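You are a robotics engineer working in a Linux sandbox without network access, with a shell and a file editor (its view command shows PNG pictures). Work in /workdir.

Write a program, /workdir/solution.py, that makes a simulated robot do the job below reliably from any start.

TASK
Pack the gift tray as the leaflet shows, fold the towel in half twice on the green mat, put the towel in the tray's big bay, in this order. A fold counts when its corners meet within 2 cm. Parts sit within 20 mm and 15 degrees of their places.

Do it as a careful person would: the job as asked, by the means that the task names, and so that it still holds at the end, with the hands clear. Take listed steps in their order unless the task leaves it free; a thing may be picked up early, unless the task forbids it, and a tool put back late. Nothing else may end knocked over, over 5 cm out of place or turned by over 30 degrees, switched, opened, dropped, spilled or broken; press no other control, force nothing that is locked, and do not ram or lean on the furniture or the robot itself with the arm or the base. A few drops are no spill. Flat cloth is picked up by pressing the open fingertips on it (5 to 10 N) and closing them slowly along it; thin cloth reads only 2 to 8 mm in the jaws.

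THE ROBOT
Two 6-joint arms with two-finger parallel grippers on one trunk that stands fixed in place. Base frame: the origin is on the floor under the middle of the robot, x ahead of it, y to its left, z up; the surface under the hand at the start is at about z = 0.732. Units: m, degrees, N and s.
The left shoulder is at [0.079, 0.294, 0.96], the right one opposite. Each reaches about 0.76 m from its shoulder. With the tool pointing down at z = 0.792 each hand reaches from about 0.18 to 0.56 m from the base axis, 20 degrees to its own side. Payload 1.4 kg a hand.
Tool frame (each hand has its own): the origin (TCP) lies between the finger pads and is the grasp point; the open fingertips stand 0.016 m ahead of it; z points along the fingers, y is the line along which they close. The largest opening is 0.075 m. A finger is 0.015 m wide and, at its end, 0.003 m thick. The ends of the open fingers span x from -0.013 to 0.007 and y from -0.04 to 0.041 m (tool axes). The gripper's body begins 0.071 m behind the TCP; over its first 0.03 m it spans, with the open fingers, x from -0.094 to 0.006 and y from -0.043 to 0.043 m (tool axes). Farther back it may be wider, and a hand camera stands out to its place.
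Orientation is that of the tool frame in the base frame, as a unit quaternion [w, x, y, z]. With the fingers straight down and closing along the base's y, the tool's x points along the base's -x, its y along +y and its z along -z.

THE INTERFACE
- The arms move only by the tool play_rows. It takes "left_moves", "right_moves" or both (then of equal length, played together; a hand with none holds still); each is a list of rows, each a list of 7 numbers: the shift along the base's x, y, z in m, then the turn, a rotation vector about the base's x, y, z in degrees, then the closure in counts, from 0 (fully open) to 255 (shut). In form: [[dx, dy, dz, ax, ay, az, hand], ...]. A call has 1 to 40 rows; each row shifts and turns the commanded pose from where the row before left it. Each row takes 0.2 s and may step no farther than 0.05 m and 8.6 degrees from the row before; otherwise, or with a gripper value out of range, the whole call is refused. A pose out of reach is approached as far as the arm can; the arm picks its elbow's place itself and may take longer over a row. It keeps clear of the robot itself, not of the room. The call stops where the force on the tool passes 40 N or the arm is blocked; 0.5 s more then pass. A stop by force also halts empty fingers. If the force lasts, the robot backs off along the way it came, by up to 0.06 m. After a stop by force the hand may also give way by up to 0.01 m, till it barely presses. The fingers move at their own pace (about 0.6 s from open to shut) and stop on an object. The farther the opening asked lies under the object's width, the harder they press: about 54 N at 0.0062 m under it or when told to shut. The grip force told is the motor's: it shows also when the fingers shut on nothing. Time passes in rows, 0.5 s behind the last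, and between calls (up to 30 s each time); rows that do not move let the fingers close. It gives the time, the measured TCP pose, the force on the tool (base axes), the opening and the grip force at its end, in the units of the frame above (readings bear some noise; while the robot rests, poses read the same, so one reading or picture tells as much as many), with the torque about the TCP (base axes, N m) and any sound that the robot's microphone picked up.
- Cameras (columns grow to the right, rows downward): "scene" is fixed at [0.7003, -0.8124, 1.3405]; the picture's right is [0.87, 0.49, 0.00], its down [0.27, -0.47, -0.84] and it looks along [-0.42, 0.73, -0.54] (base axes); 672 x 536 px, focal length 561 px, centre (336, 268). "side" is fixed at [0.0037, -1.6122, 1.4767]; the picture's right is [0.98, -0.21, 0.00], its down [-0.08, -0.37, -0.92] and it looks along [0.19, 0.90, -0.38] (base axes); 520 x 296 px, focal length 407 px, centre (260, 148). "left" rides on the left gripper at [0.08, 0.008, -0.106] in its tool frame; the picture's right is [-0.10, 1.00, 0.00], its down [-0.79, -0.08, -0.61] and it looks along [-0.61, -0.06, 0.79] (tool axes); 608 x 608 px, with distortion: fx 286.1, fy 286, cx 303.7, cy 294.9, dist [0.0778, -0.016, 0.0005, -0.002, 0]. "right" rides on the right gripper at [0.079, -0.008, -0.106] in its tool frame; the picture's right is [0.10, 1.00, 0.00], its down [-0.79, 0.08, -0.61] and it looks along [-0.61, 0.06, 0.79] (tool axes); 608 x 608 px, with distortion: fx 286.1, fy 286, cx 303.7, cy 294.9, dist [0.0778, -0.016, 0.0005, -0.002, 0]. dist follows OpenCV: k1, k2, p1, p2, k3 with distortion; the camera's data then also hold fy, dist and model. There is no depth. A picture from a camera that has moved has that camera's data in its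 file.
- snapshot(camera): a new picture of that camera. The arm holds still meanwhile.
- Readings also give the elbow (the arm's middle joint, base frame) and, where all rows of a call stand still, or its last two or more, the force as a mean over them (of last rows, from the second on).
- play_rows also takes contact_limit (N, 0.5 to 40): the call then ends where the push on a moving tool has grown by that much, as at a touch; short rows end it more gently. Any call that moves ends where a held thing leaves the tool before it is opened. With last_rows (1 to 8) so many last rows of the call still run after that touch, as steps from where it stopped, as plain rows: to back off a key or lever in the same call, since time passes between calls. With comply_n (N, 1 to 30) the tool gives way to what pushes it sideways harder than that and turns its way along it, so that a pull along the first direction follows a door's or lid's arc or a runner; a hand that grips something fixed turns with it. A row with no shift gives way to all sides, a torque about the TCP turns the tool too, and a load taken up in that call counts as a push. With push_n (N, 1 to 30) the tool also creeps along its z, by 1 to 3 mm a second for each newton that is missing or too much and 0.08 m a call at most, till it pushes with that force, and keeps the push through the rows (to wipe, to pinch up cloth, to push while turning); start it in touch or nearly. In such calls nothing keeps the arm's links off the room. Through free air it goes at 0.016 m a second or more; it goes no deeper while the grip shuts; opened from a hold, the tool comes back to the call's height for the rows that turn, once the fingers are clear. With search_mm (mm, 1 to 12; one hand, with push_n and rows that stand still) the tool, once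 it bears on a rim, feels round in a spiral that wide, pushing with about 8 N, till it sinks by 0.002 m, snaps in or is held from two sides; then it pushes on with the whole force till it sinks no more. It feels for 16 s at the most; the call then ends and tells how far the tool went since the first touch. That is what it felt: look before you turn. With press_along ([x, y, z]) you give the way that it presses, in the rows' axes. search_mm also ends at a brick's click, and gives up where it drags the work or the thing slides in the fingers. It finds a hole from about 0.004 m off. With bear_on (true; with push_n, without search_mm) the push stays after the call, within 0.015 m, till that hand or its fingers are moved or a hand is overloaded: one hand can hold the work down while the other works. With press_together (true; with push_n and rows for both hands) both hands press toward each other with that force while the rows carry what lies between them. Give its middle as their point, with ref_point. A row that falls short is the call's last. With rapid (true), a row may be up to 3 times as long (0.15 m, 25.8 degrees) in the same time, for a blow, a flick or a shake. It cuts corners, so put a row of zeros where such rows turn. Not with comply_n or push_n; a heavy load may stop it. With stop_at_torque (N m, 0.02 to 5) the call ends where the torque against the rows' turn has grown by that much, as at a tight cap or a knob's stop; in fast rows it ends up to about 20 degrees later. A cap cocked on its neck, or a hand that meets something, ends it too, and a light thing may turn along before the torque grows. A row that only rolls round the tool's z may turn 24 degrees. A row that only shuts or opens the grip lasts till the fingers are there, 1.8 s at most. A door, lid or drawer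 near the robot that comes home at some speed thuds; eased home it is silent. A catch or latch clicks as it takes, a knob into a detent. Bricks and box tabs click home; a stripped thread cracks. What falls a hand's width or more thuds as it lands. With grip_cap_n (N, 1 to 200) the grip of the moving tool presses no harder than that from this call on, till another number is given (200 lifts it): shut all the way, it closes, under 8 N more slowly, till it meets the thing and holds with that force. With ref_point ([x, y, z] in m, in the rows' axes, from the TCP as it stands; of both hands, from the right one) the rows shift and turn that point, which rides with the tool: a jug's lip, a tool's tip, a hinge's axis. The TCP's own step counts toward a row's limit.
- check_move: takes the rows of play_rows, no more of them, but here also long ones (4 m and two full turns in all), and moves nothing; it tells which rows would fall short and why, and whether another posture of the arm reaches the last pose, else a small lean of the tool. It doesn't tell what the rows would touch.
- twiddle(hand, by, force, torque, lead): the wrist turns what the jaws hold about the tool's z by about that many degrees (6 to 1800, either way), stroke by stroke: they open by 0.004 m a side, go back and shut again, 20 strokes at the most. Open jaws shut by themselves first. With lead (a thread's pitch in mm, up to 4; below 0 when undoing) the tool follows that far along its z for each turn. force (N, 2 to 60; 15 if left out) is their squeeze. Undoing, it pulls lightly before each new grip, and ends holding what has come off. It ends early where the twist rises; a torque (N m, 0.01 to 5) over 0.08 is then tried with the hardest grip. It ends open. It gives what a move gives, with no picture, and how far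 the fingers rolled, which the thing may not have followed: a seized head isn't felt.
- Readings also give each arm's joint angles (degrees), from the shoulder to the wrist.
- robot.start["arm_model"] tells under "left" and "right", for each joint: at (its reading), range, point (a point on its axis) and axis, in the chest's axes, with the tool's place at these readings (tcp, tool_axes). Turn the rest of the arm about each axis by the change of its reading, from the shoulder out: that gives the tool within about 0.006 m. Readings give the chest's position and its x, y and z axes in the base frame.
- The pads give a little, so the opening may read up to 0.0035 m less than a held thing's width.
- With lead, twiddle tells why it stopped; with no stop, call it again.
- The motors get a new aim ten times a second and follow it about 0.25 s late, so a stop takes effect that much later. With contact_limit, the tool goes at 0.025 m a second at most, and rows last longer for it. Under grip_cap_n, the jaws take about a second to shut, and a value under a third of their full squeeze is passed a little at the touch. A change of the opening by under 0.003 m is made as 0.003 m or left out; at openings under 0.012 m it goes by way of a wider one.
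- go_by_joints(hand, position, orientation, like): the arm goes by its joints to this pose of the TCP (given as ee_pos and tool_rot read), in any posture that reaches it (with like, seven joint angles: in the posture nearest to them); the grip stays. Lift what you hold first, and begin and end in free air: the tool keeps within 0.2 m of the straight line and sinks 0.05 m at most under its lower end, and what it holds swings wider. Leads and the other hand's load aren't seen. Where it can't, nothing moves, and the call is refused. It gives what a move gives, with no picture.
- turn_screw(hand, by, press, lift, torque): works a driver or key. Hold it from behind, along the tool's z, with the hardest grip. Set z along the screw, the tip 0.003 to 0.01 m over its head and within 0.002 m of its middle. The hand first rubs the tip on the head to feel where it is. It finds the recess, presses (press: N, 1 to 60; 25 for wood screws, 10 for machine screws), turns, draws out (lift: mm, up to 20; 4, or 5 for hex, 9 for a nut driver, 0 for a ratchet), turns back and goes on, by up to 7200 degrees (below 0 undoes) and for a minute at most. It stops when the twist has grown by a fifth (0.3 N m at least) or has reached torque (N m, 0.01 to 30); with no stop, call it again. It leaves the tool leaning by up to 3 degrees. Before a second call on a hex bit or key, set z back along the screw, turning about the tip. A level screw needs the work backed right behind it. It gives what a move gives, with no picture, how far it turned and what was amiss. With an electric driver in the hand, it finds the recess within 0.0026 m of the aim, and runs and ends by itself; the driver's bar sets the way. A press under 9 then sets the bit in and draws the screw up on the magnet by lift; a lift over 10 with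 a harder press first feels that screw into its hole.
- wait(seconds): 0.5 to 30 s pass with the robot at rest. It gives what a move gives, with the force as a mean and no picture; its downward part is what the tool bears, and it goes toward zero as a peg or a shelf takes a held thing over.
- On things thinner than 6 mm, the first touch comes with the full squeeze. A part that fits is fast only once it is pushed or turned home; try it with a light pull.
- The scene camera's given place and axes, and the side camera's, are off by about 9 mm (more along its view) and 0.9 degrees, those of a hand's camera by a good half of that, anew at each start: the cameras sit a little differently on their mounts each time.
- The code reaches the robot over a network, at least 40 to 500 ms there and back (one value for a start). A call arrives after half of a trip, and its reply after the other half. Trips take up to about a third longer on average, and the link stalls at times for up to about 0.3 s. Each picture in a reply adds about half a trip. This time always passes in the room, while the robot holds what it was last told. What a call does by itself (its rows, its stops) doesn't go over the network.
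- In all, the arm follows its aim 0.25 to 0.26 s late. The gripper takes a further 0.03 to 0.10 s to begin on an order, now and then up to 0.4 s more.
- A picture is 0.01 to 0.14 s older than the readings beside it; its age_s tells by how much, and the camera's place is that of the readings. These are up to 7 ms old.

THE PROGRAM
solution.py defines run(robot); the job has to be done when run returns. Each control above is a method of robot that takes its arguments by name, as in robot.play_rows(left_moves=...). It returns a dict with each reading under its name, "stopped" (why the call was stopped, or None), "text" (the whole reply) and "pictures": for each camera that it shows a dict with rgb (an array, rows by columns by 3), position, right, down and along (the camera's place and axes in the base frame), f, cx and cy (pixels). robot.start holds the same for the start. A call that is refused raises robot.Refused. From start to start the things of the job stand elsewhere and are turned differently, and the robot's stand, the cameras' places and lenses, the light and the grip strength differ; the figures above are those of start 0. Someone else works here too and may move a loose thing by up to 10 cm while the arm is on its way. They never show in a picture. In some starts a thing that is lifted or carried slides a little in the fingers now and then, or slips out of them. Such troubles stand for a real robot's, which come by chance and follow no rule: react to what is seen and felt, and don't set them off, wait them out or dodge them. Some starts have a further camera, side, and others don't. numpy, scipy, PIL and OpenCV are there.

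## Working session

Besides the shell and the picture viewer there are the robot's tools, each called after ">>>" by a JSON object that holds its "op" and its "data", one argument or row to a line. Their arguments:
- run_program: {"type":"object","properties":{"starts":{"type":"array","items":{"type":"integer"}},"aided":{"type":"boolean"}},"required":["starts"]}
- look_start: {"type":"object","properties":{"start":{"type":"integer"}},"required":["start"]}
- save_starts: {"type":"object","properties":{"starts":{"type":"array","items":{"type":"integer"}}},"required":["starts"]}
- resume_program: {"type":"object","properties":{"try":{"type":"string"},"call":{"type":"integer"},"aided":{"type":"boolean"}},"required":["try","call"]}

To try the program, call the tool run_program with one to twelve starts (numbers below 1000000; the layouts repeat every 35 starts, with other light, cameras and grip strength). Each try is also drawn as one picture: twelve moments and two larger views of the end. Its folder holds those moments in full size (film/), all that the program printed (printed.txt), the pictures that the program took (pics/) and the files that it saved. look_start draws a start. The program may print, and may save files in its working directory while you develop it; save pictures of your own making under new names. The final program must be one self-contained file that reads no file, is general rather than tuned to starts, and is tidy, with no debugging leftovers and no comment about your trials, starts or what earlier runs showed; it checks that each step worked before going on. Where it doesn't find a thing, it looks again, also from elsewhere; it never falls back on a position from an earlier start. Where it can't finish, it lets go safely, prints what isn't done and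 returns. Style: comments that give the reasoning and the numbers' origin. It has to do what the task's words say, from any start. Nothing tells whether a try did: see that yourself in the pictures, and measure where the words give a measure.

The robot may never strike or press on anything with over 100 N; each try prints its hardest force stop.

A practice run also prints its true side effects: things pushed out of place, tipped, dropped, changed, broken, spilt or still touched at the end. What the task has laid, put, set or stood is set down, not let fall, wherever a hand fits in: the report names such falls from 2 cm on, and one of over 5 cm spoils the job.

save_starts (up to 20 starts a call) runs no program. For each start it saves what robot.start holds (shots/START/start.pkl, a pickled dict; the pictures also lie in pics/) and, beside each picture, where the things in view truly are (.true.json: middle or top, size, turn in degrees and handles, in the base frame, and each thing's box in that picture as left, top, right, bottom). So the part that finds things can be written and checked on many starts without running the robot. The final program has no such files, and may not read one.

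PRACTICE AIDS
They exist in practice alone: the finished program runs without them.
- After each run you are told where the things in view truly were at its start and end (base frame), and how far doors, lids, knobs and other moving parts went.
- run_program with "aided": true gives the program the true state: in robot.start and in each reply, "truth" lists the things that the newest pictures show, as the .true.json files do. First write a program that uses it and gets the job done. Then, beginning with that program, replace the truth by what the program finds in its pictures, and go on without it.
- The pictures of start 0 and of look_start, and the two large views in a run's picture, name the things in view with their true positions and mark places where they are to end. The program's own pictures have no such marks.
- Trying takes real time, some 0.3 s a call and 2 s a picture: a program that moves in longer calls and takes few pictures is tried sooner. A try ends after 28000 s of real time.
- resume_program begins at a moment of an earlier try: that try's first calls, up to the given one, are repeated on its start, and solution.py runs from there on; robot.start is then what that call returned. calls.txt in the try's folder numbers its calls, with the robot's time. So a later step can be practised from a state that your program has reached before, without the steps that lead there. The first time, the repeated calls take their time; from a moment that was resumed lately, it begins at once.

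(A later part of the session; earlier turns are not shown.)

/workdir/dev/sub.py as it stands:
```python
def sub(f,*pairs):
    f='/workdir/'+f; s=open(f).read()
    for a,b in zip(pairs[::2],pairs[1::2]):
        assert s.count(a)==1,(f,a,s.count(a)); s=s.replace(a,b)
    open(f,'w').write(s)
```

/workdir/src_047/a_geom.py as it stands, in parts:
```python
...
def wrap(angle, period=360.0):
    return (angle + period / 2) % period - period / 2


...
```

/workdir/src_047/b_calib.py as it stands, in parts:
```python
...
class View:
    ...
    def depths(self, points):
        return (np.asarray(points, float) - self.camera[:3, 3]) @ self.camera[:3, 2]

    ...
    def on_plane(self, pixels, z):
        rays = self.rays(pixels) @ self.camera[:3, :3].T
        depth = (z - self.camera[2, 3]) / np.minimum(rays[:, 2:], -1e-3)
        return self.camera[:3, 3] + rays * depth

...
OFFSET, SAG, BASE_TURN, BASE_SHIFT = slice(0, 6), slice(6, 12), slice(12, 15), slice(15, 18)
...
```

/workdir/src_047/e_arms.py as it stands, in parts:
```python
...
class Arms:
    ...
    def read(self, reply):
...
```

```bash
cd /workdir; cat src/a_geom.py | sed -n 36,220p; cat src/b_calib.py
```

```text
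def rotation(vector):
    return cv2.Rodrigues(np.radians(np.asarray(vector, float)))[0]


def rotation_vector(matrix):
    return np.degrees(cv2.Rodrigues(np.ascontiguousarray(matrix))[0].ravel())


def rot_x(angle):
    c, s = math.cos(math.radians(angle)), math.sin(math.radians(angle))
    return np.array([[1, 0, 0], [0, c, -s], [0, s, c]])


def rot_y(angle):
    c, s = math.cos(math.radians(angle)), math.sin(math.radians(angle))
    return np.array([[c, 0, s], [0, 1, 0], [-s, 0, c]])


def rot_z(angle):
    c, s = math.cos(math.radians(angle)), math.sin(math.radians(angle))
    return np.array([[c, -s, 0], [s, c, 0], [0, 0, 1]])


def wrap(angle, period=360.0):
    return (angle + period / 2) % period - period / 2


def unit(vector):
    return vector / np.maximum(np.linalg.norm(vector, axis=-1, keepdims=True), 1e-12)


def pose(position, axes=None):
    result = np.eye(4)
    result[:3, 3] = position
    if axes is not None:
        result[:3, :3] = axes
    return result


def flat_pose(x, y, z, yaw):
    return pose((x, y, z), rot_z(yaw))


def yaw_of(frame):
    return math.degrees(math.atan2(frame[1, 0], frame[0, 0]))


def inverse(frame):
    return pose(-frame[:3, :3].T @ frame[:3, 3], frame[:3, :3].T)


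def carry(frame, points):
    """Points given in a frame, in that frame's parent."""
    return np.asarray(points, float) @ frame[:3, :3].T + frame[:3, 3]


def shifted(frame, shift):
    return pose(frame[:3, 3] + shift, frame[:3, :3])


def blend(a, b, share):
    turn = rotation(share * rotation_vector(b[:3, :3] @ a[:3, :3].T))
    return pose(a[:3, 3] + share * (b[:3, 3] - a[:3, 3]), turn @ a[:3, :3])


def gap(a, b):
    """Distance and angle between two poses."""
    return (np.linalg.norm(b[:3, 3] - a[:3, 3]),
            np.linalg.norm(rotation_vector(b[:3, :3] @ a[:3, :3].T)))


def box_corners(low, high):
    return np.array(list(itertools.product(*zip(low, high))), float)


def box_surface(low, high, spacing):
    """Points on the faces of a box."""
    lines = [np.linspace(a, b, 2 + int((b - a) / spacing)) for a, b in zip(low, high)]
    points = np.stack(np.meshgrid(*lines, indexing="ij"), -1).reshape(-1, 3)
    return points[(np.isclose(points, low) | np.isclose(points, high)).any(1)]


def tool_axes(heading, tilt, bank=0.0):
    """Fingers down, the camera looking towards `heading`, the fingers tilted that way by `tilt`.

    Without bank the closing line stays level, so both fingertips are equally high.
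    """
    return rot_z(heading) @ rot_y(-tilt) @ rot_x(bank) @ np.diag([-1.0, 1.0, -1.0])


def tip_pose(point, heading, tilt, bank=0.0):
    """The tool's pose with the middle between its fingertips' lower edges at this point."""
    axes = tool_axes(heading, tilt, bank)
    return pose(point - axes @ (np.clip(tilt, -3, 3) * 0.001, 0, FINGERTIP_Z), axes)


# Link lengths and joint ranges as arm_model gives them (its locked third joint is left out).
SHOULDER_OFFSET, UPPER_ARM, FOREARM, WRIST_LINK = 0.020, 0.2640, 0.2522, 0.0740
FOREARM_BEND = 13.75
TCP_FROM_WRIST = np.array([0.0437, 0.0, 0.1663])
JOINT_RANGE = np.array([[-148, 173], [-88, 118], [2, 175], [-88, 88], [2, 178], [-118, 118]], float)
MIRROR = {"left": -1.0, "right": 1.0}
ARM_BASE = {"left": np.array([0.06, 0.30, 0.96]), "right": np.array([0.06, -0.30, 0.96])}


def arm_chain(hand, joints):
    """The tool's pose, a point on each joint's axis, and each joint's axis."""
    side = MIRROR[hand]
    plane = rot_z(side * joints[0])
    shoulder = ARM_BASE[hand] + plane[:, 0] * SHOULDER_OFFSET
    elbow = shoulder + plane @ rot_y(joints[1])[:, 2] * UPPER_ARM
    pitch = elbow + plane @ rot_y(joints[1] + joints[2] - FOREARM_BEND)[:, 2] * FOREARM
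    link = plane @ rot_y(joints[1] + joints[2] + joints[3])
    wrist = pitch + link[:, 2] * WRIST_LINK
    axes = link @ rot_x(side * (joints[4] - 90)) @ rot_z(side * joints[5])
    across = plane[:, 1]
    return (pose(wrist + axes @ TCP_FROM_WRIST, axes),
            np.array([ARM_BASE[hand], shoulder, elbow, pitch, wrist, wrist]),
            np.array([side * UP, across, across, across, side * link[:, 0], side * axes[:, 2]]))


def solve_arm(hand, tools):
    """The joint angles (elbow up) for one tool pose or an array of them; NaN where too far away."""
    side = MIRROR[hand]
    x, y, z = np.moveaxis(tools[..., :3, 3] - tools[..., :3, :3] @ TCP_FROM_WRIST - ARM_BASE[hand], -1, 0)
    bearing = np.arctan2(y, x)
    # The tool's axes as seen in the arm's own upright plane.
    c, s = np.cos(bearing)[..., None], np.sin(bearing)[..., None]
    ahead = c * tools[..., 0, :3] + s * tools[..., 1, :3]
    aside = c * tools[..., 1, :3] - s * tools[..., 0, :3]
    pitch = np.arctan2(ahead[..., 2], tools[..., 2, 2]) % (2 * np.pi)
    swing = -np.arcsin(np.clip(aside[..., 2], -1, 1))
    roll = np.arctan2(aside[..., 0], aside[..., 1])
    out = np.hypot(x, y) - SHOULDER_OFFSET - WRIST_LINK * np.sin(pitch)
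    up = z - WRIST_LINK * np.cos(pitch)
    cosine = (out ** 2 + up ** 2 - UPPER_ARM ** 2 - FOREARM ** 2) / (2 * UPPER_ARM * FOREARM)
    bend = np.arccos(np.where(np.abs(cosine) <= 1, cosine, np.nan))
    shoulder = np.arctan2(out, up) - np.arctan2(FOREARM * np.sin(bend), UPPER_ARM + FOREARM * cosine)
    elbow = bend + math.radians(FOREARM_BEND)
    return np.degrees(np.stack([side * bearing, shoulder, elbow, pitch - shoulder - elbow,
                                np.pi / 2 + side * swing, side * roll], -1))


def joint_room(joints):
    """Degrees to the nearest joint limit.

    An elbow within 16 degrees of straight counts as one: there the arm swings and misreads forces.
    """
    room = np.minimum(joints - JOINT_RANGE[:, 0], JOINT_RANGE[:, 1] - joints).min(-1)
    return np.nan_to_num(np.minimum(room, joints[..., 2] - FOREARM_BEND - 16), nan=-180.0)


def gravity_torques(tool, points, axes):
    """Rough torque of the arm's own weight about each joint (N m), from masses of a light arm."""
    masses = np.array([1.2, 0.5, 0.6, 0.4, 0.4, 0.7])
    places = np.array([(points[1] + points[2]) / 2, points[2], (points[2] + points[3]) / 2,
                       points[3], points[4], points[4] + tool[:3, :3] @ (0.01, 0.0, 0.07)])
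    beyond = np.arange(6) >= np.array([0, 0, 2, 4, 5, 5])[:, None]
    lever = (beyond * masses) @ places - (beyond @ masses)[:, None] * points
    return 9.81 * (lever[:, 0] * axes[:, 1] - lever[:, 1] * axes[:, 0])


# One finger, seen from the side and from the camera (tool axes, stereo from two openings):
# for each z, the x of its flaring far edge and its thickness. Its near edge is straight.
FINGER_NEAR_X = 0.0055
FINGERTIP_Z = 0.016
FINGER_Z = np.array([16, 10, 2, -4, -9, -14, -20, -26, -34, -42, -49, -55, -60]) * 1e-3
FINGER_FAR_X = np.array([-6, -10.5, -18.5, -24, -28.5, -33.5, -38, -44, -53, -64, -77, -90, -92]) * 1e-3
FINGER_THICKNESS = np.array([3.2, 3.9, 5.3, 6.4, 7.3, 8.6, 10.3, 12.8, 16.3, 19.0, 21.8, 23.6, 24]) * 1e-3
FINGER_PAD = 0.001      # the visible inner face lies this far behind the opening that is read
OPEN = 0.075


def finger_points(opening, side):
    """Corners of one finger's cross-sections: (section, corner, xyz), outer corners first."""
    inner = np.full_like(FINGER_Z, side * (opening / 2 + FINGER_PAD))
    outer = side * (opening / 2 + FINGER_THICKNESS)
    near = np.full_like(FINGER_Z, FINGER_NEAR_X)
    return np.stack([np.c_[near, outer, FINGER_Z], np.c_[FINGER_FAR_X, outer, FINGER_Z],
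                     np.c_[FINGER_FAR_X, inner, FINGER_Z], np.c_[near, inner, FINGER_Z]], axis=1)


# ---------------------------------------------------------------------------------------------
# Pictures
# ---------------------------------------------------------------------------------------------

def sample(image, pixels):
    """Bilinear values of an image at a two-dimensional array of pixel positions."""
    pixels = pixels.astype(np.float32)
    return cv2.remap(image, pixels[..., 0], pixels[..., 1], cv2.INTER_LINEAR,
                     borderMode=cv2.BORDER_CONSTANT)


def disc(radius):
    return cv2.getStructuringElement(cv2.MORPH_ELLIPSE, (2 * radius + 1, 2 * radius + 1))


def grown(mask, radius):
    return cv2.dilate(mask.astype(np.uint8), disc(radius)) > 0


def opened(mask, radius):
    return cv2.morphologyEx(mask.astype(np.uint8), cv2.MORPH_OPEN, disc(radius)) > 0


def fill_hull(image, pixels, value):
    hull = cv2.convexHull(np.round(np.clip(pixels, -3e4, 3e4) * 16).astype(np.int32))
    cv2.fillConvexPoly(image, hull, value, cv2.LINE_8, 4)


def outline_points(colours, inside, outside, least_area):
    """Points, to a fraction of a pixel, where a region of one kind borders on another."""
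    inside = opened(inside, 1).astype(np.uint8)
    height, width = inside.shape
    steps = np.arange(-4, 4.01, 0.5)
    found = [np.zeros((0, 2))]
    for contour in cv2.findContours(inside, cv2.RETR_LIST, cv2.CHAIN_APPROX_NONE)[0]:
        if cv2.contourArea(contour) < least_area:
            continue
        points = contour[:, 0].astype(float)
        along = unit(np.roll(points, -5, 0) - np.roll(points, 5, 0))
        points, normals = points[::3], np.c_[-along[::3, 1], along[::3, 0]]
        keep = (points.min(1) > 7) & (points[:, 0] < width - 8) & (points[:, 1] < height - 8)
        beside = np.round(points + 5 * normals).astype(int)
        keep[keep] = outside[beside[keep, 1], beside[keep, 0]]
        points, normals = points[keep], normals[keep]
        if not len(points):
            continue
        # The edge lies where the share of the inner colour along the normal adds up to.
        values = sample(colours, points[:, None] + normals[:, None] * steps[:, None])
        outer = values[:, -2:].mean(1)
        step = values[:, :2].mean(1) - outer
        share = np.einsum("nkc,nc->nk", values - outer[:, None], step)
        share = np.clip(share / ((step ** 2).sum(1)[:, None] + 1e-6), 0, 1)
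        found.append(points + normals * (share.sum(1) * 0.5 - 4.25)[:, None])
    return np.vstack(found)


class View:
    """One picture with its lens and its place; for a hand camera also the arm's state."""

    def __init__(self, picture, hand=None, joints=None, slack=None, opening=None):
        self.rgb = picture["rgb"]
        self.height, self.width = self.rgb.shape[:2]
        self.focus = np.array([picture["f"], picture.get("fy", picture["f"])], float)
        self.centre = np.array([picture["cx"], picture["cy"]], float)
        self.distortion = np.array(picture.get("dist", np.zeros(5)), float)
        u, _, v = np.linalg.svd(np.array([picture[k] for k in ("right", "down", "along")]).T)
        self.camera = pose(picture["position"], u @ v)
        self.hand, self.joints, self.slack, self.opening = hand, joints, slack, opening
        self.tool = None
        self.clear = np.ones((self.height, self.width), bool)    # not hidden by the own hand

    def classify(self, gains):
        """Sort the pixels by colour shares, which shade and exposure leave alone."""
        smooth = cv2.GaussianBlur(self.rgb.astype(np.float32), (0, 0), 1.0)
        colours, burnt = smooth * gains.astype(np.float32) + 4, smooth > 245     # 4 calms the dark pixels
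        self.colours = np.where(burnt, colours.max(2, keepdims=True), colours)      # white stays white
        self.brightness = self.colours.sum(2)
        self.shares = self.colours / self.brightness[..., None]
        self.steps = np.hypot(*np.gradient(np.log(self.brightness)))      # per pixel
        r, g, b = np.moveaxis(self.shares, 2, 0)
        self.green = (g - r > 0.04) & (g - b > 0.02)
        wood = (g - b > 0.075) & (r - g > 0.035) & (g - b < 0.14 + 0.6 * (r - g))
        # With its red burnt out, wood turns cream, and then cannot be told from the soap. Specks of
        # cream, up to 12 pixels wide, may be the tips of the brush's bristles.
        cream = grown(self.rgb[..., 0] > 240, 1) & (g - b > 0.025) & (g - b < 0.16) & ~wood
        self.wood, self.cream = wood | cream, opened(cream, 6)
        self.table = (r - g > 0.05) & (g - b < 0.045)
        self.blue = (b - r > 0.07) & (b > g)

    def pixels_of(self, local):
        """Pixels of points in the camera's frame; those behind it land far outside."""
        x, y = np.moveaxis(local[..., :2] / np.maximum(local[..., 2:], 1e-4), -1, 0)
        k1, k2, p1, p2, k3 = self.distortion
        r2 = np.minimum(x * x + y * y, 2.6)      # the lens model ends at the picture's corners
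        radial = 1 + r2 * (k1 + r2 * (k2 + r2 * k3))
        xc, yc = np.clip(x, -1.6, 1.6), np.clip(y, -1.6, 1.6)
        bent = np.stack([x * radial + 2 * p1 * xc * yc + p2 * (r2 + 2 * xc * xc),
                         y * radial + p1 * (r2 + 2 * yc * yc) + 2 * p2 * xc * yc], -1)
        return bent * self.focus + self.centre

    def project(self, points):
        return self.pixels_of((np.asarray(points, float) - self.camera[:3, 3]) @ self.camera[:3, :3])

    def depths(self, points):
        return (np.asarray(points, float) - self.camera[:3, 3]) @ self.camera[:3, 2]

    def shows(self, point):
        """How large things look at this point (1/m); 0 if it is out of sight."""
        column, row = np.round(self.project(point)).astype(int)
        inside = 20 < column < self.width - 20 and 20 < row < self.height - 20
        return 1 / np.linalg.norm(point - self.camera[:3, 3]) if inside and self.clear[row, column] else 0.0

    def rays(self, pixels):
        """Directions through pixels, in the camera's frame, scaled to a depth of 1."""
        pixels = np.asarray(pixels, float).reshape(-1, 2)
        rays = np.c_[(pixels - self.centre) / self.focus, np.ones(len(pixels))]
        for _ in range(6):
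            rays[:, :2] += (pixels - self.pixels_of(rays)) / self.focus / 1.1
        return rays

    def on_plane(self, pixels, z):
        rays = self.rays(pixels) @ self.camera[:3, :3].T
        depth = (z - self.camera[2, 3]) / np.minimum(rays[:, 2:], -1e-3)
        return self.camera[:3, 3] + rays * depth

    def mask_hand(self, mount):
        """Mark what the fingers and the gripper's body hide."""
        hidden = np.zeros((self.height, self.width), np.uint8)
        to_camera = inverse(mount)
        for side in (-1, 1):
            finger = self.pixels_of(carry(to_camera, finger_points(self.opening, side)))
            for first in range(0, len(finger) - 1, 3):
                fill_hull(hidden, finger[first:first + 4].reshape(-1, 2), 1)
        # Everything below the fingers' bases in the picture is the gripper, or of no use.
        edge = [(FINGER_NEAR_X, y, -0.053) for y in np.linspace(-0.11, 0.11, 12)]
        below = np.vstack([self.pixels_of(carry(to_camera, edge)),
                           [(2 * self.width, 2 * self.height), (-self.width, 2 * self.height)]])
        cv2.fillPoly(hidden, [np.round(below).astype(np.int32)], 1)
        self.clear = ~grown(hidden, 3)

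    def fixture_edges(self):
        """Rays along the outlines of the mat and of the tray."""
        table = self.table & self.clear
        mat = outline_points(self.colours, self.green & self.clear, table, 300)
        tray = outline_points(self.colours, self.wood & self.clear,
                              table | (self.green & self.clear), 3000)
        return self.rays(mat), self.rays(tray)


class Grid:
    """A map of the table top as an array with x along its rows and y along its columns."""

    def __init__(self, low, high, cell):
        self.low, self.cell = np.array(low, float), cell
        xs, ys = (np.arange(a, b, cell) for a, b in zip(low, high))
        self.points = np.stack(np.meshgrid(xs, ys, indexing="ij"), -1)
        self.shape = self.points.shape[:2]

    def lookup(self, view, z):
        """The pixel of every cell at height z."""
        return view.project(np.dstack([self.points, np.full(self.shape, z)]))

    def gather(self, views, z, layer):
        """Per cell, the sum over the views of layer(view) where the cell is in sight."""
        return sum(sample((layer(view) * view.clear).astype(np.float32), self.lookup(view, z))
                   for view in views)

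    def index(self, points):
        cells = np.round((np.asarray(points)[..., :2] - self.low) / self.cell).astype(int)
        return (np.clip(cells[..., 0], 0, self.shape[0] - 1),
                np.clip(cells[..., 1], 0, self.shape[1] - 1))

    def local(self, frame):
        """The cells' x and y in a frame that lies flat."""
        return (self.points - frame[:2, 3]) @ frame[:2, :2]


TABLE_GRID = Grid((0.0, -0.95), (1.0, 0.85), 0.005)


def find_rectangle(evidence, half, yaws=range(-88, 92, 4)):
    """The place (x, y, yaw) of a rectangle of known size with most evidence in it, least around."""
    border = 0.025
    reach = int(np.linalg.norm(half + border) / TABLE_GRID.cell) + 1
    offsets = np.stack(np.mgrid[-reach:reach + 1, -reach:reach + 1], -1) * TABLE_GRID.cell
    best = (-math.inf, None)
    for yaw in yaws:
        outside = (np.abs(offsets @ rot_z(yaw)[:2, :2]) - half).max(-1)
        inside, around = outside <= 0, (outside > 0) & (outside <= border)
        score = cv2.filter2D(np.clip(evidence, -1, 1).astype(np.float32), -1,
                             (inside / inside.sum() - around / around.sum() / 2).astype(np.float32),
                             borderType=cv2.BORDER_CONSTANT)
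        cell = np.unravel_index(score.argmax(), score.shape)
        if score[cell] > best[0]:
            best = (score[cell], np.append(TABLE_GRID.points[cell], yaw))
    return best[1]


# ---------------------------------------------------------------------------------------------
# Calibration
# ---------------------------------------------------------------------------------------------

# Per arm: joint offsets (degrees), sag (degrees per N m), turn (degrees) and shift (mm) of its
# base, turn and shift of the camera on its mount. Typical values and spreads of this robot:
OFFSET, SAG, BASE_TURN, BASE_SHIFT = slice(0, 6), slice(6, 12), slice(12, 15), slice(15, 18)
MOUNT_TURN, MOUNT_SHIFT, MOUNT = slice(18, 21), slice(21, 24), slice(18, 24)
ARM_TYPICAL = np.array([0] * 6 + [0, 0.04, 0.1, 0.65, 1.0, 0] + [0, -0.8, 0] + [0] * 9, float)
ARM_SPREAD = np.array([0.8, 1.2, 1.2, 2.5, 2.0, 1.2] + [0.01, 0.08, 0.15, 0.5, 0.6, 0.5]
                      + [0.3, 0.5, 0.3] + [8, 4, 4] + [0.6] * 3 + [5, 5, 9], float)
BACKLASH = np.array([0.12, 0.07, 0.03, 0.02, 0.04, 0.03])    # degrees that a joint trails
JOINT_SCATTER = 0.06    # degrees per joint that this model leaves unexplained
EDGE_NOISE = 1.2        # px; far above the scatter, as neighbouring edge points err together


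def nominal_mount(hand):
    """The hand camera's pose in the tool frame, as the robot's description gives it."""
    side = MIRROR[hand]
    along = unit(np.array([-0.609, 0.060 * side, 0.791]))
    right = unit(np.cross(along, np.cross([0.098 * side, 0.995, 0.0], along)))
    return pose((0.0795, -0.0077 * side, -0.1063), np.c_[right, np.cross(along, right), along])


def moved_mount(hand, change):
    mount = nominal_mount(hand)
    return pose(mount[:3, 3] + change[3:] * 1e-3, rotation(change[:3]) @ mount[:3, :3])


def fit_mount(hand, views):
    """Find the camera on its mount from the outline of the open fingers in its own pictures.

    Averaged over the views, the background is a coloured blur and the fingers stay dark grey.
    Returns the mount's turn and shift, and their covariance.
    """
    view = views[0]
    image = np.mean([3 * v.colours.max(2) - 2 * v.colours.min(2) for v in views], axis=0)
    image = np.log(image).astype(np.float32)
    starts, ends = [], []
    for side in (-1, 1):
        finger = finger_points(OPEN, side)
        # Round the silhouette: up the near outer edge, over the tip, down the far inner edge.
        line = np.vstack([finger[10::-1, 0], finger[:1, 3], finger[:7, 2]])[::side]
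        for a, b in zip(line, line[1:]):
            count = 1 + int(np.linalg.norm(b - a) / 0.002)
            starts += [a + (b - a) * (k + 0.4) / count for k in range(count)]
            ends += [a + (b - a) * (k + 0.6) / count for k in range(count)]

    def outline(change):
        to_camera = inverse(moved_mount(hand, change))
        a, b = (view.pixels_of(carry(to_camera, points)) for points in (starts, ends))
        along = unit(b - a)
        return (a + b) / 2, np.c_[-along[:, 1], along[:, 0]]

    def contrast(shift):
        points, normals = outline(np.r_[0, 0, 0, shift])
        values = sample(image, points[:, None] + normals[:, None] * np.array([[-4], [4]]))
        return np.clip(values[:, 1] - values[:, 0], -0.5, 0.5).mean()

    # The mount is mostly off along the view, so search that way farthest.
    axes = nominal_mount(hand)[:3, :3]
    shifts = itertools.product(np.arange(-15, 16, 2.5), np.arange(-15, 16, 2.5), range(-28, 29, 4))
    change = np.r_[0, 0, 0, max((axes @ shift for shift in shifts), key=contrast)]
    prior = np.diag(ARM_SPREAD[MOUNT] ** -2)
    for reach in (7, 5, 3, 2, 2):
        points, normals = outline(change)
        steps = np.arange(-reach, reach + 0.01, 0.5)
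        rise = np.diff(np.exp(sample(image, points[:, None] + normals[:, None] * steps[:, None])))
        weights = np.maximum(rise - 0.4 * rise.max(1, keepdims=True), 0) + 1e-9
        misses = weights @ (steps[1:] - 0.25) / weights.sum(1)
        slopes = np.array([((outline(change + 0.01 * e)[0] - points) * normals).sum(1) / 0.01
                           for e in np.eye(6)]).T
        trust = 1 / (1 + (2 * misses / reach) ** 2) / 2.0 ** 2
        information = slopes.T @ (slopes * trust[:, None]) + prior
        change = change + np.linalg.solve(information, slopes.T @ (trust * misses) - prior @ change)
    return change, np.linalg.inv(information)


def outline_misses(camera, rays, place, half, heights):
    """By how many pixels rays pass outside the silhouette of an upright box at (x, y, yaw)."""
    rays = rays @ camera[:3, :3].T
    sides = []
    for z in heights:
        depth = (z - camera[2, 3]) / np.minimum(rays[:, 2:], -1e-3)
        local = (camera[:2, 3] + rays[:, :2] * depth - place[:2]) @ rot_z(place[2])[:2, :2]
        sides.append(np.c_[local - half, -local - half] / depth)
    return 286 * np.min(sides, axis=0).max(1)


class Calibration:
    """What is known of both arms' errors and of where the mat and the tray lie.

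    Every picture that shows their outlines refines it, as in a Kalman filter.
    """
    ARM = {"left": slice(0, 24), "right": slice(24, 48)}
    MAT, TRAY = slice(48, 51), slice(51, 54)      # x and y in mm, yaw in degrees

    def __init__(self):
        self.state = np.r_[ARM_TYPICAL, ARM_TYPICAL, np.zeros(6)]
        self.covariance = np.diag(np.r_[ARM_SPREAD, ARM_SPREAD, [40, 40, 8] * 2] ** 2)

    def place(self, which):
        return self.state[which] * (1e-3, 1e-3, 1)

    @property
    def mat(self):
        x, y, yaw = self.place(self.MAT)
        return flat_pose(x, y, MAT_Z, yaw)

    @property
    def tray(self):
        x, y, yaw = self.place(self.TRAY)
        return flat_pose(x, y, TRAY_FLOOR_Z, yaw)

    def reset(self, which, values, covariance):
        self.state[which] = values
        self.covariance[which, :] = self.covariance[:, which] = 0
        self.covariance[which, which] = covariance

    def set_mount(self, hand, change, covariance):
        first = self.ARM[hand].start
        self.reset(slice(first + MOUNT.start, first + MOUNT.stop), change, covariance)

    def mount(self, hand):
        return moved_mount(hand, self.state[self.ARM[hand]][MOUNT])

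    def base(self, hand):
        errors = self.state[self.ARM[hand]]
        turn = rotation(errors[BASE_TURN])
        return pose(ARM_BASE[hand] - turn @ ARM_BASE[hand] + errors[BASE_SHIFT] * 1e-3, turn)

    def joint_errors(self, hand, joints):
        errors = self.state[self.ARM[hand]]
        return errors[OFFSET] + errors[SAG] * gravity_torques(*arm_chain(hand, joints))

    def true_tool(self, hand, joints, slack=0.0):
        """Where the tool truly is at these joint readings."""
        true_joints = joints + self.joint_errors(hand, joints) + slack
        return self.base(hand) @ arm_chain(hand, true_joints)[0]

    def rough_joints(self, hand, tools):
        """For an array of tool poses, the joint readings, leaving out the arm's sag."""
        return solve_arm(hand, inverse(self.base(hand)) @ tools) - self.state[self.ARM[hand]][OFFSET]

    def joints_for(self, hand, tool):
        """The joint readings at which the tool truly has this pose; NaN if it is out of reach."""
        joints = self.rough_joints(hand, tool)
        if np.isnan(joints).any():
            return joints
        return joints - self.state[self.ARM[hand]][SAG] * gravity_torques(*arm_chain(hand, joints))

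    def locate(self, view, scatter=0.0):
        view.tool = self.true_tool(view.hand, view.joints, view.slack + scatter)
        view.camera = view.tool @ self.mount(view.hand)

    def camera_slopes(self, view):
        """How each error of the arm turns (degrees) and shifts (mm) the view's camera."""
        chain = arm_chain(view.hand, view.joints)

        def turns(axes, points):
            return np.c_[axes, np.cross(axes, view.camera[:3, 3] - points) * math.radians(1e3)].T

        def shifts(axes):
            return np.c_[np.zeros((3, 3)), axes].T

        joints, tool = turns(chain[2], chain[1]), view.tool[:3, :3].T
        return np.hstack([joints, joints * gravity_torques(*chain),
                          turns(np.eye(3), ARM_BASE[view.hand]), shifts(np.eye(3)),
                          turns(tool, view.camera[:3, 3]), shifts(tool)])

    def misses(self, view, edges, change=np.zeros(12)):
        """Misses of the mat's and the tray's outline, after a change of camera and places."""
        camera = pose(view.camera[:3, 3] + change[3:6] * 1e-3,
                      rotation(change[:3]) @ view.camera[:3, :3])
        mat, tray = (self.place(which) + step * (1e-3, 1e-3, 1)
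                     for which, step in ((self.MAT, change[6:9]), (self.TRAY, change[9:])))
        return (outline_misses(camera, edges[0], mat, MAT_HALF, [MAT_Z]),
                outline_misses(camera, edges[1], tray, TRAY_HALF, [TABLE_Z, TRAY_TOP_Z]))

    def refine(self, views, tolerances, with_tray=True, expected=None):
        """Fit the state to the outlines in the views, with ever tighter tolerances (px).

        The state is expected to be as it is, unless told otherwise. Returns the remaining misses
        on the mat and on the tray.
        """
        edges = [(mat, tray if with_tray else tray[:0]) for mat, tray in map(View.fixture_edges, views)]
        size = len(self.state)
        estimate = np.r_[self.state, np.zeros(6 * len(views))]
        before = estimate if expected is None else np.r_[expected, estimate[size:]]
        prior = np.eye(len(before)) / JOINT_SCATTER ** 2
        prior[:size, :size] = np.linalg.inv(self.covariance)
        for tolerance in tolerances:
            information, pull = prior.copy(), prior @ (before - estimate)
            for k, view in enumerate(views):
                own = slice(size + 6 * k, size + 6 * k + 6)
                self.locate(view, estimate[own])
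                misses = np.concatenate(self.misses(view, edges[k]))
                slopes = np.array([np.concatenate(self.misses(view, edges[k], 0.01 * e)) - misses
                                   for e in np.eye(12)]).T / 0.01
                trust = 1 / (1 + (misses / tolerance) ** 2) ** 2
                trust /= max(EDGE_NOISE, tolerance / 2) ** 2
                link = np.zeros((12, len(before)))
                link[:6, self.ARM[view.hand]] = self.camera_slopes(view)
                link[:6, own] = link[:6, self.ARM[view.hand]][:, OFFSET]
                link[6:, self.MAT.start:size] = np.eye(6)
                information += link.T @ (slopes.T @ (slopes * trust[:, None])) @ link
                pull -= link.T @ (slopes.T @ (trust * misses))
            estimate = estimate + np.linalg.solve(information, pull)
            self.state = estimate[:size].copy()
        self.covariance = np.linalg.inv(information)[:size, :size]
        for k, view in enumerate(views):
            self.locate(view, estimate[size + 6 * k:size + 6 * k + 6])
        misses = [self.misses(view, edge) for view, edge in zip(views, edges)]
        return [np.abs(np.concatenate(kind)) for kind in zip(*misses)]
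```

```bash
cd /workdir/dev; PYTHONPATH=. python3 - <<'EOF'
from sub import sub
sub('src/a_geom.py',"""def wrap(angle, period=360.0):
    return (angle + period / 2) % period - period / 2


""","")
sub('src/b_calib.py',"""    def depths(self, points):
        return (np.asarray(points, float) - self.camera[:3, 3]) @ self.camera[:3, 2]

""","","""    def on_plane(self, pixels, z):
        rays = self.rays(pixels) @ self.camera[:3, :3].T
        depth = (z - self.camera[2, 3]) / np.minimum(rays[:, 2:], -1e-3)
        return self.camera[:3, 3] + rays * depth

""","","""OFFSET, SAG, BASE_TURN, BASE_SHIFT = slice(0, 6), slice(6, 12), slice(12, 15), slice(15, 18)
MOUNT_TURN, MOUNT_SHIFT, MOUNT = slice(18, 21), slice(21, 24), slice(18, 24)
""","""OFFSET, SAG, BASE_TURN, BASE_SHIFT, MOUNT = slice(0, 6), slice(6, 12), slice(12, 15), slice(15, 18), slice(18, 24)
""")
s=open('aid.py').read()
open('aid.py','w').write("def wrap(angle,period=360.0): return (angle+period/2)%period-period/2\n"+s)
EOF
grep -ln "on_plane\|\.depths\|MOUNT_TURN" aid.py spy.py e12.py e17.py e22.py ld.py t_dry*.py; cd ..; cat src/c_parts.py src/d_space.py src/f_survey.py
```

```text
# ---------------------------------------------------------------------------------------------
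# The parts: shapes (mm), grips, and their places as the leaflet shows them
# ---------------------------------------------------------------------------------------------

def rounded_box(half_x, half_y, low, high, radius):
    directions = unit(np.array([d for d in itertools.product((0, 1), repeat=3) if any(d)], float))
    corner = np.array([half_x, half_y, (high - low) / 2]) - radius + radius * directions
    return np.vstack([corner * signs for signs in itertools.product((-1, 1), repeat=3)]) + (
        0, 0, (low + high) / 2)


def turned_shape(*profile):
    """A body of revolution from (radius, height) pairs."""
    angles = np.radians(np.arange(0, 360, 15))
    return np.vstack([np.c_[r * np.cos(angles), r * np.sin(angles), np.full(len(angles), z)]
                      for r, z in profile])


# The right slide, toe towards +x, measured from its silhouettes. The sole: x, its right and left
# edge, its bottom and top.
SOLE = np.array([(-94.5, -7, 7, 2, 26), (-91, -17.5, 18, 1, 26), (-84, -24, 24, 0, 25),
                 (-72, -28.5, 28.5, 0, 23), (-55, -29, 29, 0, 21.5), (-35, -29, 28.5, 0, 21),
                 (-15, -32, 30.5, 0, 21), (10, -35.5, 35, 0, 21), (33, -37, 38, 0, 21),
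                 (55, -36, 38, 0, 22.5), (70, -32, 35, 0.5, 24), (82, -26, 30, 2.5, 26),
                 (90, -17, 22.5, 4, 27.5), (94.5, -3.5, 11.5, 4.5, 28.5)])
# Its side: share of its height, and how far it is drawn in there.
SOLE_SIDE = np.array([(0, 4), (0.2, 1.5), (0.5, 0), (0.8, 0.5), (1, 4)])
# The strap's rear and front arch: x and y of the right foot, of the left foot, x and z of the top.
STRAP = np.array([(-14, -30, -11, 31, -12, 61), (54, -32, 51, 37, 42, 41)])


def slide_pieces(side):
    pieces = []
    for rows in (SOLE[:6], SOLE[5:8], SOLE[7:]):       # the waist is hollow, each stretch convex
        pieces.append(np.array([(x * (1 - inset / 94.5), y, low + share * (high - low))
                                for x, right, left, low, high in rows for share, inset in SOLE_SIDE
                                for y in (right + inset * (left - right) / 56,
                                          left - inset * (left - right) / 56)]))
    across = (1 - np.cos(np.radians(np.arange(0, 181, 15)))) / 2
    rise = np.sin(np.radians(np.arange(0, 181, 15)))
    arches = []
    for x0, y0, x1, y1, top_x, top_z in STRAP:
        xs = x0 + (x1 - x0) * across
        arches.append(np.c_[xs + (top_x - (x0 + x1) / 2) * rise, y0 + (y1 - y0) * across,
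                            20 + (top_z - 20) * rise ** 0.8])
    return [("foam", piece * (1, side, 1)) for piece in pieces + [np.vstack(arches)]]


PINCH = np.array([0.0, 0.0, 0.010])       # 6 to 8 mm from the fingertip, whichever way it is tilted
WIDEST_GRIP = 0.069
# A hand that cannot stand square to a part takes it askew; the closing jaws then turn the part.
SKEWS, SKEW_COST = (0, -12, 12, -24, 24), 0.5
TILTS = 120      # the grips of one pinch, 3 degrees apart


class Part:
    """A thing to be packed: convex pieces of one colour each, listed from the bottom up.

    A pinch is (x, y, z, heading of the hand, skew, cost). `turns` are the turns about the vertical
    that leave the part looking as the leaflet shows it, `topples` the ways it may fall over.
    `place` is its x and y in the tray, how far along y from there it is best let down, and how
    far along y it is then pushed to leave room for the next part.
    """

    def __init__(self, name, pieces, pinches, turns, topples, place):
        self.name, self.turns, self.topples = name, turns, topples
        self.pieces = [(colour, corners * 1e-3) for colour, corners in pieces]
        self.corners = np.vstack([corners for _, corners in self.pieces])
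        self.middle = (self.corners.min(0) + self.corners.max(0)) / 2
        self.radius = np.linalg.norm(self.corners - self.middle, axis=1).max()
        self.colours = list(dict.fromkeys(colour for colour, _ in pieces))
        self.soft, self.round = "foam" in self.colours, len(turns) > 2
        self.place, self.aim = np.array([place[:2], (place[0], place[1] + place[2])]) * 1e-3
        self.nudge = place[3] * 1e-3
        self.faces = [spatial.ConvexHull(corners).equations for _, corners in self.pieces]
        cloud = box_surface(self.corners.min(0), self.corners.max(0), 0.012)
        self.surface = np.unique(self.corners[spatial.cKDTree(self.corners).query(cloud)[1]], axis=0)
        # A grip is the tool's pose in the part's frame: a pinch, with the hand turned by any
        # angle about the line along which it closes.
        tilts = np.array([pose(-axes @ PINCH, axes) for axes in (tool_axes(0, 3 * k) for k in range(TILTS))])
        self.grips = np.vstack([flat_pose(x * 1e-3, y * 1e-3, z * 1e-3, heading + skew) @ tilts
                                for x, y, z, heading, skew, _ in pinches])
        self.grip_costs = np.repeat([cost + abs(skew) * SKEW_COST for *_, skew, cost in pinches], TILTS)
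        # For each grip, the one that it ends as once the jaws have turned the part square.
        square = [pinches.index((*pinch[:4], 0, pinch[5])) for pinch in pinches]
        self.holds = (np.array(square)[:, None] * TILTS + np.arange(TILTS)).ravel()
        self.pose = None         # None while it is not known where the part lies
        self.hint = None         # then, about where it was last
        self.false_alarms = 0    # how often it was missed in a picture and found in its old place

    def solids(self, frame=None):
        return [carry(self.pose if frame is None else frame, corners) for _, corners in self.pieces]

    def lose(self):
        self.pose, self.hint = None, carry(self.pose, self.middle)

    def is_near(self, frame, distance, angle):
        """Whether the part lies as in this frame, or turned so that it looks the same."""
        gaps = [gap(self.pose, frame @ flat_pose(0, 0, 0, turn - self.turns[0])) for turn in self.turns]
        return any(d < distance and a < angle for d, a in gaps)

    @functools.lru_cache(maxsize=None)
    def width(self, grip):
        """The opening at which the pads meet the part; infinite if more than the pads would."""
        tool = self.grips[grip]
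        body, pads = carry(tool, GRIPPER_POINTS), carry(tool, hand_points(0.0)[len(GRIPPER_POINTS):] * (1, 0, 1))
        extent = 0.0
        for faces in self.faces:
            if (body @ faces[:, :3].T + faces[:, 3]).max(1).min() < 0.002:
                return math.inf
            # Where the lines through the pads, along which they close, enter and leave the piece.
            slopes = faces[:, :3] @ tool[:3, 1] + 1e-9
            cuts = -(pads @ faces[:, :3].T + faces[:, 3]) / slopes
            low, high = cuts[:, slopes < 0].max(1), cuts[:, slopes > 0].min(1)
            extent = max(extent, np.max(np.maximum(-low, high), where=low < high, initial=0.0))
        return 2 * extent if 2 * extent <= WIDEST_GRIP else math.inf


def box_pinches(half_x, half_y, heights):
    """Across the length or the width, at the middle or, to reach further, nearer one end."""
    pinches = []
    for heading, along in ((0, half_x), (90, half_y), (180, half_x), (270, half_y)):
        for share, (z, cost), skew in itertools.product((0, 0.35, 0.65), heights, SKEWS):
            x, y, _ = rot_z(heading) @ (-share * along, 0, 0)
            pinches.append((x, y, z, heading, skew, cost + 5 * share))
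    return pinches


def make_parts():
    """The parts in the leaflet's order. The tray's x points from the slides' heels to their toes."""
    # A slide is held by its sole, as near the strap (and its centre of weight) as the hand fits.
    waist = [(x, 0, 14, heading, 0, abs(x + 26) / 12)
             for x in (-10, -18, -26, -36, -48, -60, -72) for heading in (0, 180)]
    soap = [("soap", rounded_box(30, 21, 0, 26, 5)), ("label", rounded_box(29, 11.5, 25.6, 26, 0))]
    brush = [("red", rounded_box(29.5, 16.5, 0, 10.5, 4.5)), ("bristles", rounded_box(26.5, 14.5, 10, 24, 0))]
    bottle = [("yellow", turned_shape((13.5, 0), (15.3, 1.5), (15.3, 50), (10, 58.5))),
              ("cap", turned_shape((10, 58.5), (10, 72)))]
    round_body = [(0, 0, z, heading, 0, cost) for z, cost in ((45, 0), (30, 1))
                  for heading in range(0, 360, 15)]
    slide_topples, box_topples = [rot_x(90), rot_x(-90), rot_x(180)], [rot_x(90), rot_y(90), rot_x(180)]
    return [Part("left slide", slide_pieces(-1), waist, [0], slide_topples, (-30, -52, 2, 0)),
            Part("right slide", slide_pieces(1), waist, [0], slide_topples, (-30, -138, 4, 0)),
            Part("soap", soap, box_pinches(30, 21, ((14, 0), (20, 0.5))), [90, 270], box_topples, (102, -41, -2, 0)),
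            Part("brush", brush, box_pinches(30, 17, ((11, 0),)), [90, 270], box_topples, (102, -108, -6, 7)),
            Part("bottle", bottle, round_body, range(0, 360, 15), [rot_y(90)], (102, -161, 4, 0))]


# ---------------------------------------------------------------------------------------------
# Free space
# ---------------------------------------------------------------------------------------------

# The gripper's body and its camera (tool axes), each with 3 mm to spare.
GRIPPER_POINTS = np.vstack([box_surface((-0.097, -0.046, -0.104), (0.009, 0.046, -0.055), 0.018),
                            box_surface((0.065, -0.026, -0.131), (0.105, 0.026, -0.093), 0.014)])
# The wrist's motors and the links are 34 mm in radius at most; balls of 44 mm stand in for them.
LINK_BALL = 0.044 * unit(box_surface((-1, -1, -1), (1, 1, 1), 1.5))


@functools.lru_cache(maxsize=None)
def hand_points(opening):
    """Points on the fingers and the gripper, in the tool frame."""
    levels = np.arange(FINGERTIP_Z, -0.072, -0.003)
    points = [GRIPPER_POINTS]
    for side in (-1, 1):
        corners = finger_points(opening, side).reshape(len(FINGER_Z), -1)
        corners = np.array([np.interp(-levels, -FINGER_Z, column) for column in corners.T])
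        corners = corners.T.reshape(-1, 4, 3)
        points += [corners.reshape(-1, 3), corners[::2, :2].mean(1), corners[::2, 2:].mean(1)]
    return np.vstack(points)


def link_points(hand, joints):
    """Points around the forearm and the wrist."""
    tool, points, axes = arm_chain(hand, joints)
    elbow, pitch, wrist = points[2:5]
    outward = -MIRROR[hand] * axes[4]       # the fifth joint's housing juts out this way
    centres = [elbow + (pitch - elbow) * share for share in (0, 0.25, 0.5, 0.75)]
    centres += [pitch + 0.012 * axes[3], pitch - 0.012 * axes[3], wrist,
                wrist + 0.04 * tool[:3, 2], wrist + 0.075 * outward]
    return (np.array(centres)[:, None] + LINK_BALL).reshape(-1, 3)


FINE_GRID = Grid((0.1, -0.8), (0.9, 0.75), 0.001)
# The platform on which the arms stand, and their feet, as far as the robot keeps clear of them.
ROBOT_SOLIDS = [box_corners((0.0, -0.43, 0.79), (0.165, 0.43, 0.85)),
                box_corners((0.0, 0.24, 0.85), (0.135, 0.36, 1.0)),
                box_corners((0.0, -0.36, 0.85), (0.135, -0.24, 1.0))]
# The tray's floor, its four walls and its two dividers (mm, from the middle of its floor).
TRAY_SOLIDS = [box_corners(low, high) * 1e-3 for low, high in (
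    ((-135, -185, -5), (135, 185, 0)),
    ((-135, -185, 0), (-130, 185, 31)), ((130, -185, 0), (135, 185, 31)),
    ((-135, -185, 0), (135, -180, 31)), ((-135, 180, 0), (135, 185, 31)),
    ((-135, -4.5, 0), (135, 0, 31)), ((70, -185, 0), (74, 0, 31)))]
# Another job's things, up to 62 mm high, lie from 5 cm to the right of the tray on.
NEIGHBOURS = box_corners((-0.2, -0.6, 0), (0.2, -0.235, 0.065))
TOWEL_HALF = np.array([0.131, 0.191])
TOWEL_Z = 0.7365


class Space:
    """The room as a map of heights, with convex solids standing in it."""

    def __init__(self, solids):
        self.heights = np.full(FINE_GRID.shape, TABLE_Z, np.float32)
        for corners in solids:
            low, high = FINE_GRID.index(corners.min(0)), FINE_GRID.index(corners.max(0))
            window = np.s_[low[0]:high[0] + 1, low[1]:high[1] + 1]
            cells = FINE_GRID.points[window]
            covered = np.zeros(cells.shape[:2], np.uint8)
            fill_hull(covered, (corners[:, :2] - cells[0, 0])[:, ::-1] / FINE_GRID.cell, 1)
            faces = spatial.ConvexHull(corners).equations
            faces = faces[faces[:, 2] > 0.1]
            tops = (-(cells @ faces[:, :2].T + faces[:, 3]) / faces[:, 2]).min(-1)
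            self.heights[window] = np.maximum(self.heights[window], covered * tops)
        self.widened = {}

    def headroom(self, points, margin):
        """How far the lowest of the points stays above whatever is within `margin` of it."""
        if margin not in self.widened:
            self.widened[margin] = cv2.dilate(self.heights, disc(round(margin / FINE_GRID.cell)))
        return (points[..., 2] - self.widened[margin][FINE_GRID.index(points)]).min()


# ---------------------------------------------------------------------------------------------
# Getting to know the workplace
# ---------------------------------------------------------------------------------------------

MAT_COLOUR = np.array([77.0, 111.0, 88.0])     # the mat in white light: every camera's reference
COARSE_TO_FINE = (30, 30, 20, 15, 10, 6, 4, 3, 2, 1.5, 1, 1, 1)
LEAFLET_HALF = np.array([0.0965, 0.210])      # its footprint; it leans back and is 0.265 high
LEAFLET = np.array([(x, y, z) for y in (-0.222, 0.222)       # with 12 mm to spare all round
                    for x, z in ((-0.114, 0), (0.0, 0.275), (0.04, 0.275), (0.109, 0))])


def look_around(arms, places):
    views = []
    for hand in HANDS:
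        for place in places[hand]:
            if arms.follow({hand: joint_line(arms.joints[hand], posture(hand, *place))}):
                raise Trouble(f"the {hand} arm was stopped while looking around")
            views.append(arms.picture(hand))
        arms.follow({hand: joint_line(arms.joints[hand], PARKED[hand])})
    return views


def calibrate(arms, views):
    """Calibrate from scratch on these views; tells whether mat and tray were found and fit."""
    calibration = arms.calibration = Calibration()
    for hand in HANDS:
        own = [view for view in views if view.hand == hand]
        green = np.vstack([view.colours[opened(view.green & view.clear, 2)] for view in own])
        if len(green) < 2000:
            return False
        arms.gains[hand] = arms.gains[hand] * MAT_COLOUR / np.median(green, axis=0)
        calibration.set_mount(hand, *fit_mount(hand, own))
        for view in own:
            arms.prepare(view)
    mat = find_rectangle(TABLE_GRID.gather(views, MAT_Z, lambda v: 1.0 * v.green - v.table), MAT_HALF)
    calibration.state[Calibration.MAT] = mat * (1e3, 1e3, 1)
    # The mat alone settles the arms well enough to look for the tray; then both count.
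    typical, spread = calibration.state.copy(), calibration.covariance.copy()
    calibration.refine(views, COARSE_TO_FINE, with_tray=False)
    typical[Calibration.TRAY] = calibration.state[Calibration.TRAY] = rough_tray(views)
    calibration.covariance = spread
    return all(map(fits_well, calibration.refine(views, COARSE_TO_FINE[3:], expected=typical)))


def rough_tray(views):
    """The tray is where wood is seen and no view shows the table or the mat."""
    evidence = TABLE_GRID.gather(views, 0.75, lambda v: 1.0 * v.wood - 5 * opened(v.table | v.green, 2))
    return find_rectangle(evidence, TRAY_HALF, range(-40, 41, 4)) * (1e3, 1e3, 1)


def tray_misfit(view, place):
    """Of the strips along a tray's outline, the share that shows table inside it or wood outside."""
    pixels = np.argwhere(view.clear[::6, ::6]) * 6
    rays = view.rays(pixels[:, ::-1])
    misses = outline_misses(view.camera, rays, place, TRAY_HALF, [TABLE_Z, TRAY_TOP_Z])
    steep = unit(rays) @ view.camera[2, :3] < -0.5
    strips = tuple(pixels[steep & (np.abs(np.abs(misses) - 25) < 15)].T)
    outside = misses[steep & (np.abs(np.abs(misses) - 25) < 15)] > 0
    wrong = np.where(outside, view.wood[strips], (view.table | view.green)[strips])
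    return wrong.sum() / (len(wrong) + 100)


def fits_well(misses):
    return len(misses) > 200 and np.median(misses) < 1.2


def find_surroundings(views, calibration):
    """The tall things next to the work, as convex solids: the leaflet, and the wall on the left.

    Both stand where no view shows the table.
    """
    local = TABLE_GRID.local(calibration.mat)
    seen = TABLE_GRID.gather(views, TABLE_Z, lambda view: opened(view.table | view.green, 2)) > 0.5
    seen |= (np.abs(local) < MAT_HALF).all(-1)
    seen |= (np.abs(TABLE_GRID.local(calibration.tray)) < TRAY_HALF + 0.01).all(-1)
    beyond_mat = (local[..., 0] > MAT_HALF[0]) & (np.abs(local[..., 1]) < 0.6)
    # The leaflet faces the robot. What lies behind its ridge is hidden anyway and tells nothing.
    evidence = np.where(seen, -1.0, beyond_mat & (local[..., 0] < MAT_HALF[0] + LEAFLET_HALF[0] * 2.5))
    x, y, yaw = find_rectangle(evidence, LEAFLET_HALF, np.arange(-30, 31, 1.5))
    leaflet = carry(flat_pose(x, y, TABLE_Z, yaw), LEAFLET)
    # The table ends along the mat's short side, where the share of it seen drops off. A skirting
    # board keeps it 17 mm from the wall.
    ys = local[seen & (np.abs(local[..., 0] - 0.08) < 0.25), 1]
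    wall_y = max(np.arange(MAT_HALF[1] + 0.1, 0.8, 0.002),
                 key=lambda y: np.sum(np.sign(y - ys) * np.maximum(1 - np.abs(y - ys) / 0.04, 0)))
    wall = carry(calibration.mat, box_corners((-0.6, wall_y + 0.014, 0), (0.7, wall_y + 0.4, 1)))
    return [leaflet, wall, carry(calibration.tray, NEIGHBOURS)]


def find_stripes(views, calibration):
    """The towel's white stripes, each as the points of a thin solid with 4 mm to spare."""
    grid = Grid(calibration.mat[:2, 3] - 0.25, calibration.mat[:2, 3] + 0.25, 0.002)
    white = grid.gather(views, TOWEL_Z, lambda view: 1.0 - 2 * (view.green | view.blue | view.table)) > 0
    white &= (np.abs(grid.local(calibration.mat)) < MAT_HALF).all(-1)
    labels, count = ndimage.label(grown(opened(white, 1), 2))
    stripes = [grid.points[labels == k + 1] for k in range(count)]
    return [np.vstack([np.c_[points, np.full(len(points), z)] for z in (MAT_Z, MAT_Z + 0.003)])
            for points in stripes if len(points) > 200]


def survey(arms):
    """Look around and calibrate. Returns the views."""
    arms.follow({"right": joint_line(arms.joints["right"], PARKED["right"])})
    arms.follow({"left": joint_line(arms.joints["left"], PARKED["left"])})
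    views = look_around(arms, SURVEY)
    if not calibrate(arms, views):
        # Look again, from a little higher and with the hands turned.
        views = look_around(arms, {hand: [(x, y, z + 0.02, heading - 10, tilt, bank)
                                          for x, y, z, heading, tilt, bank in SURVEY[hand]]
                                   for hand in HANDS})
        if not calibrate(arms, views):
            raise Trouble("the mat and the tray were not found")
    return views
```

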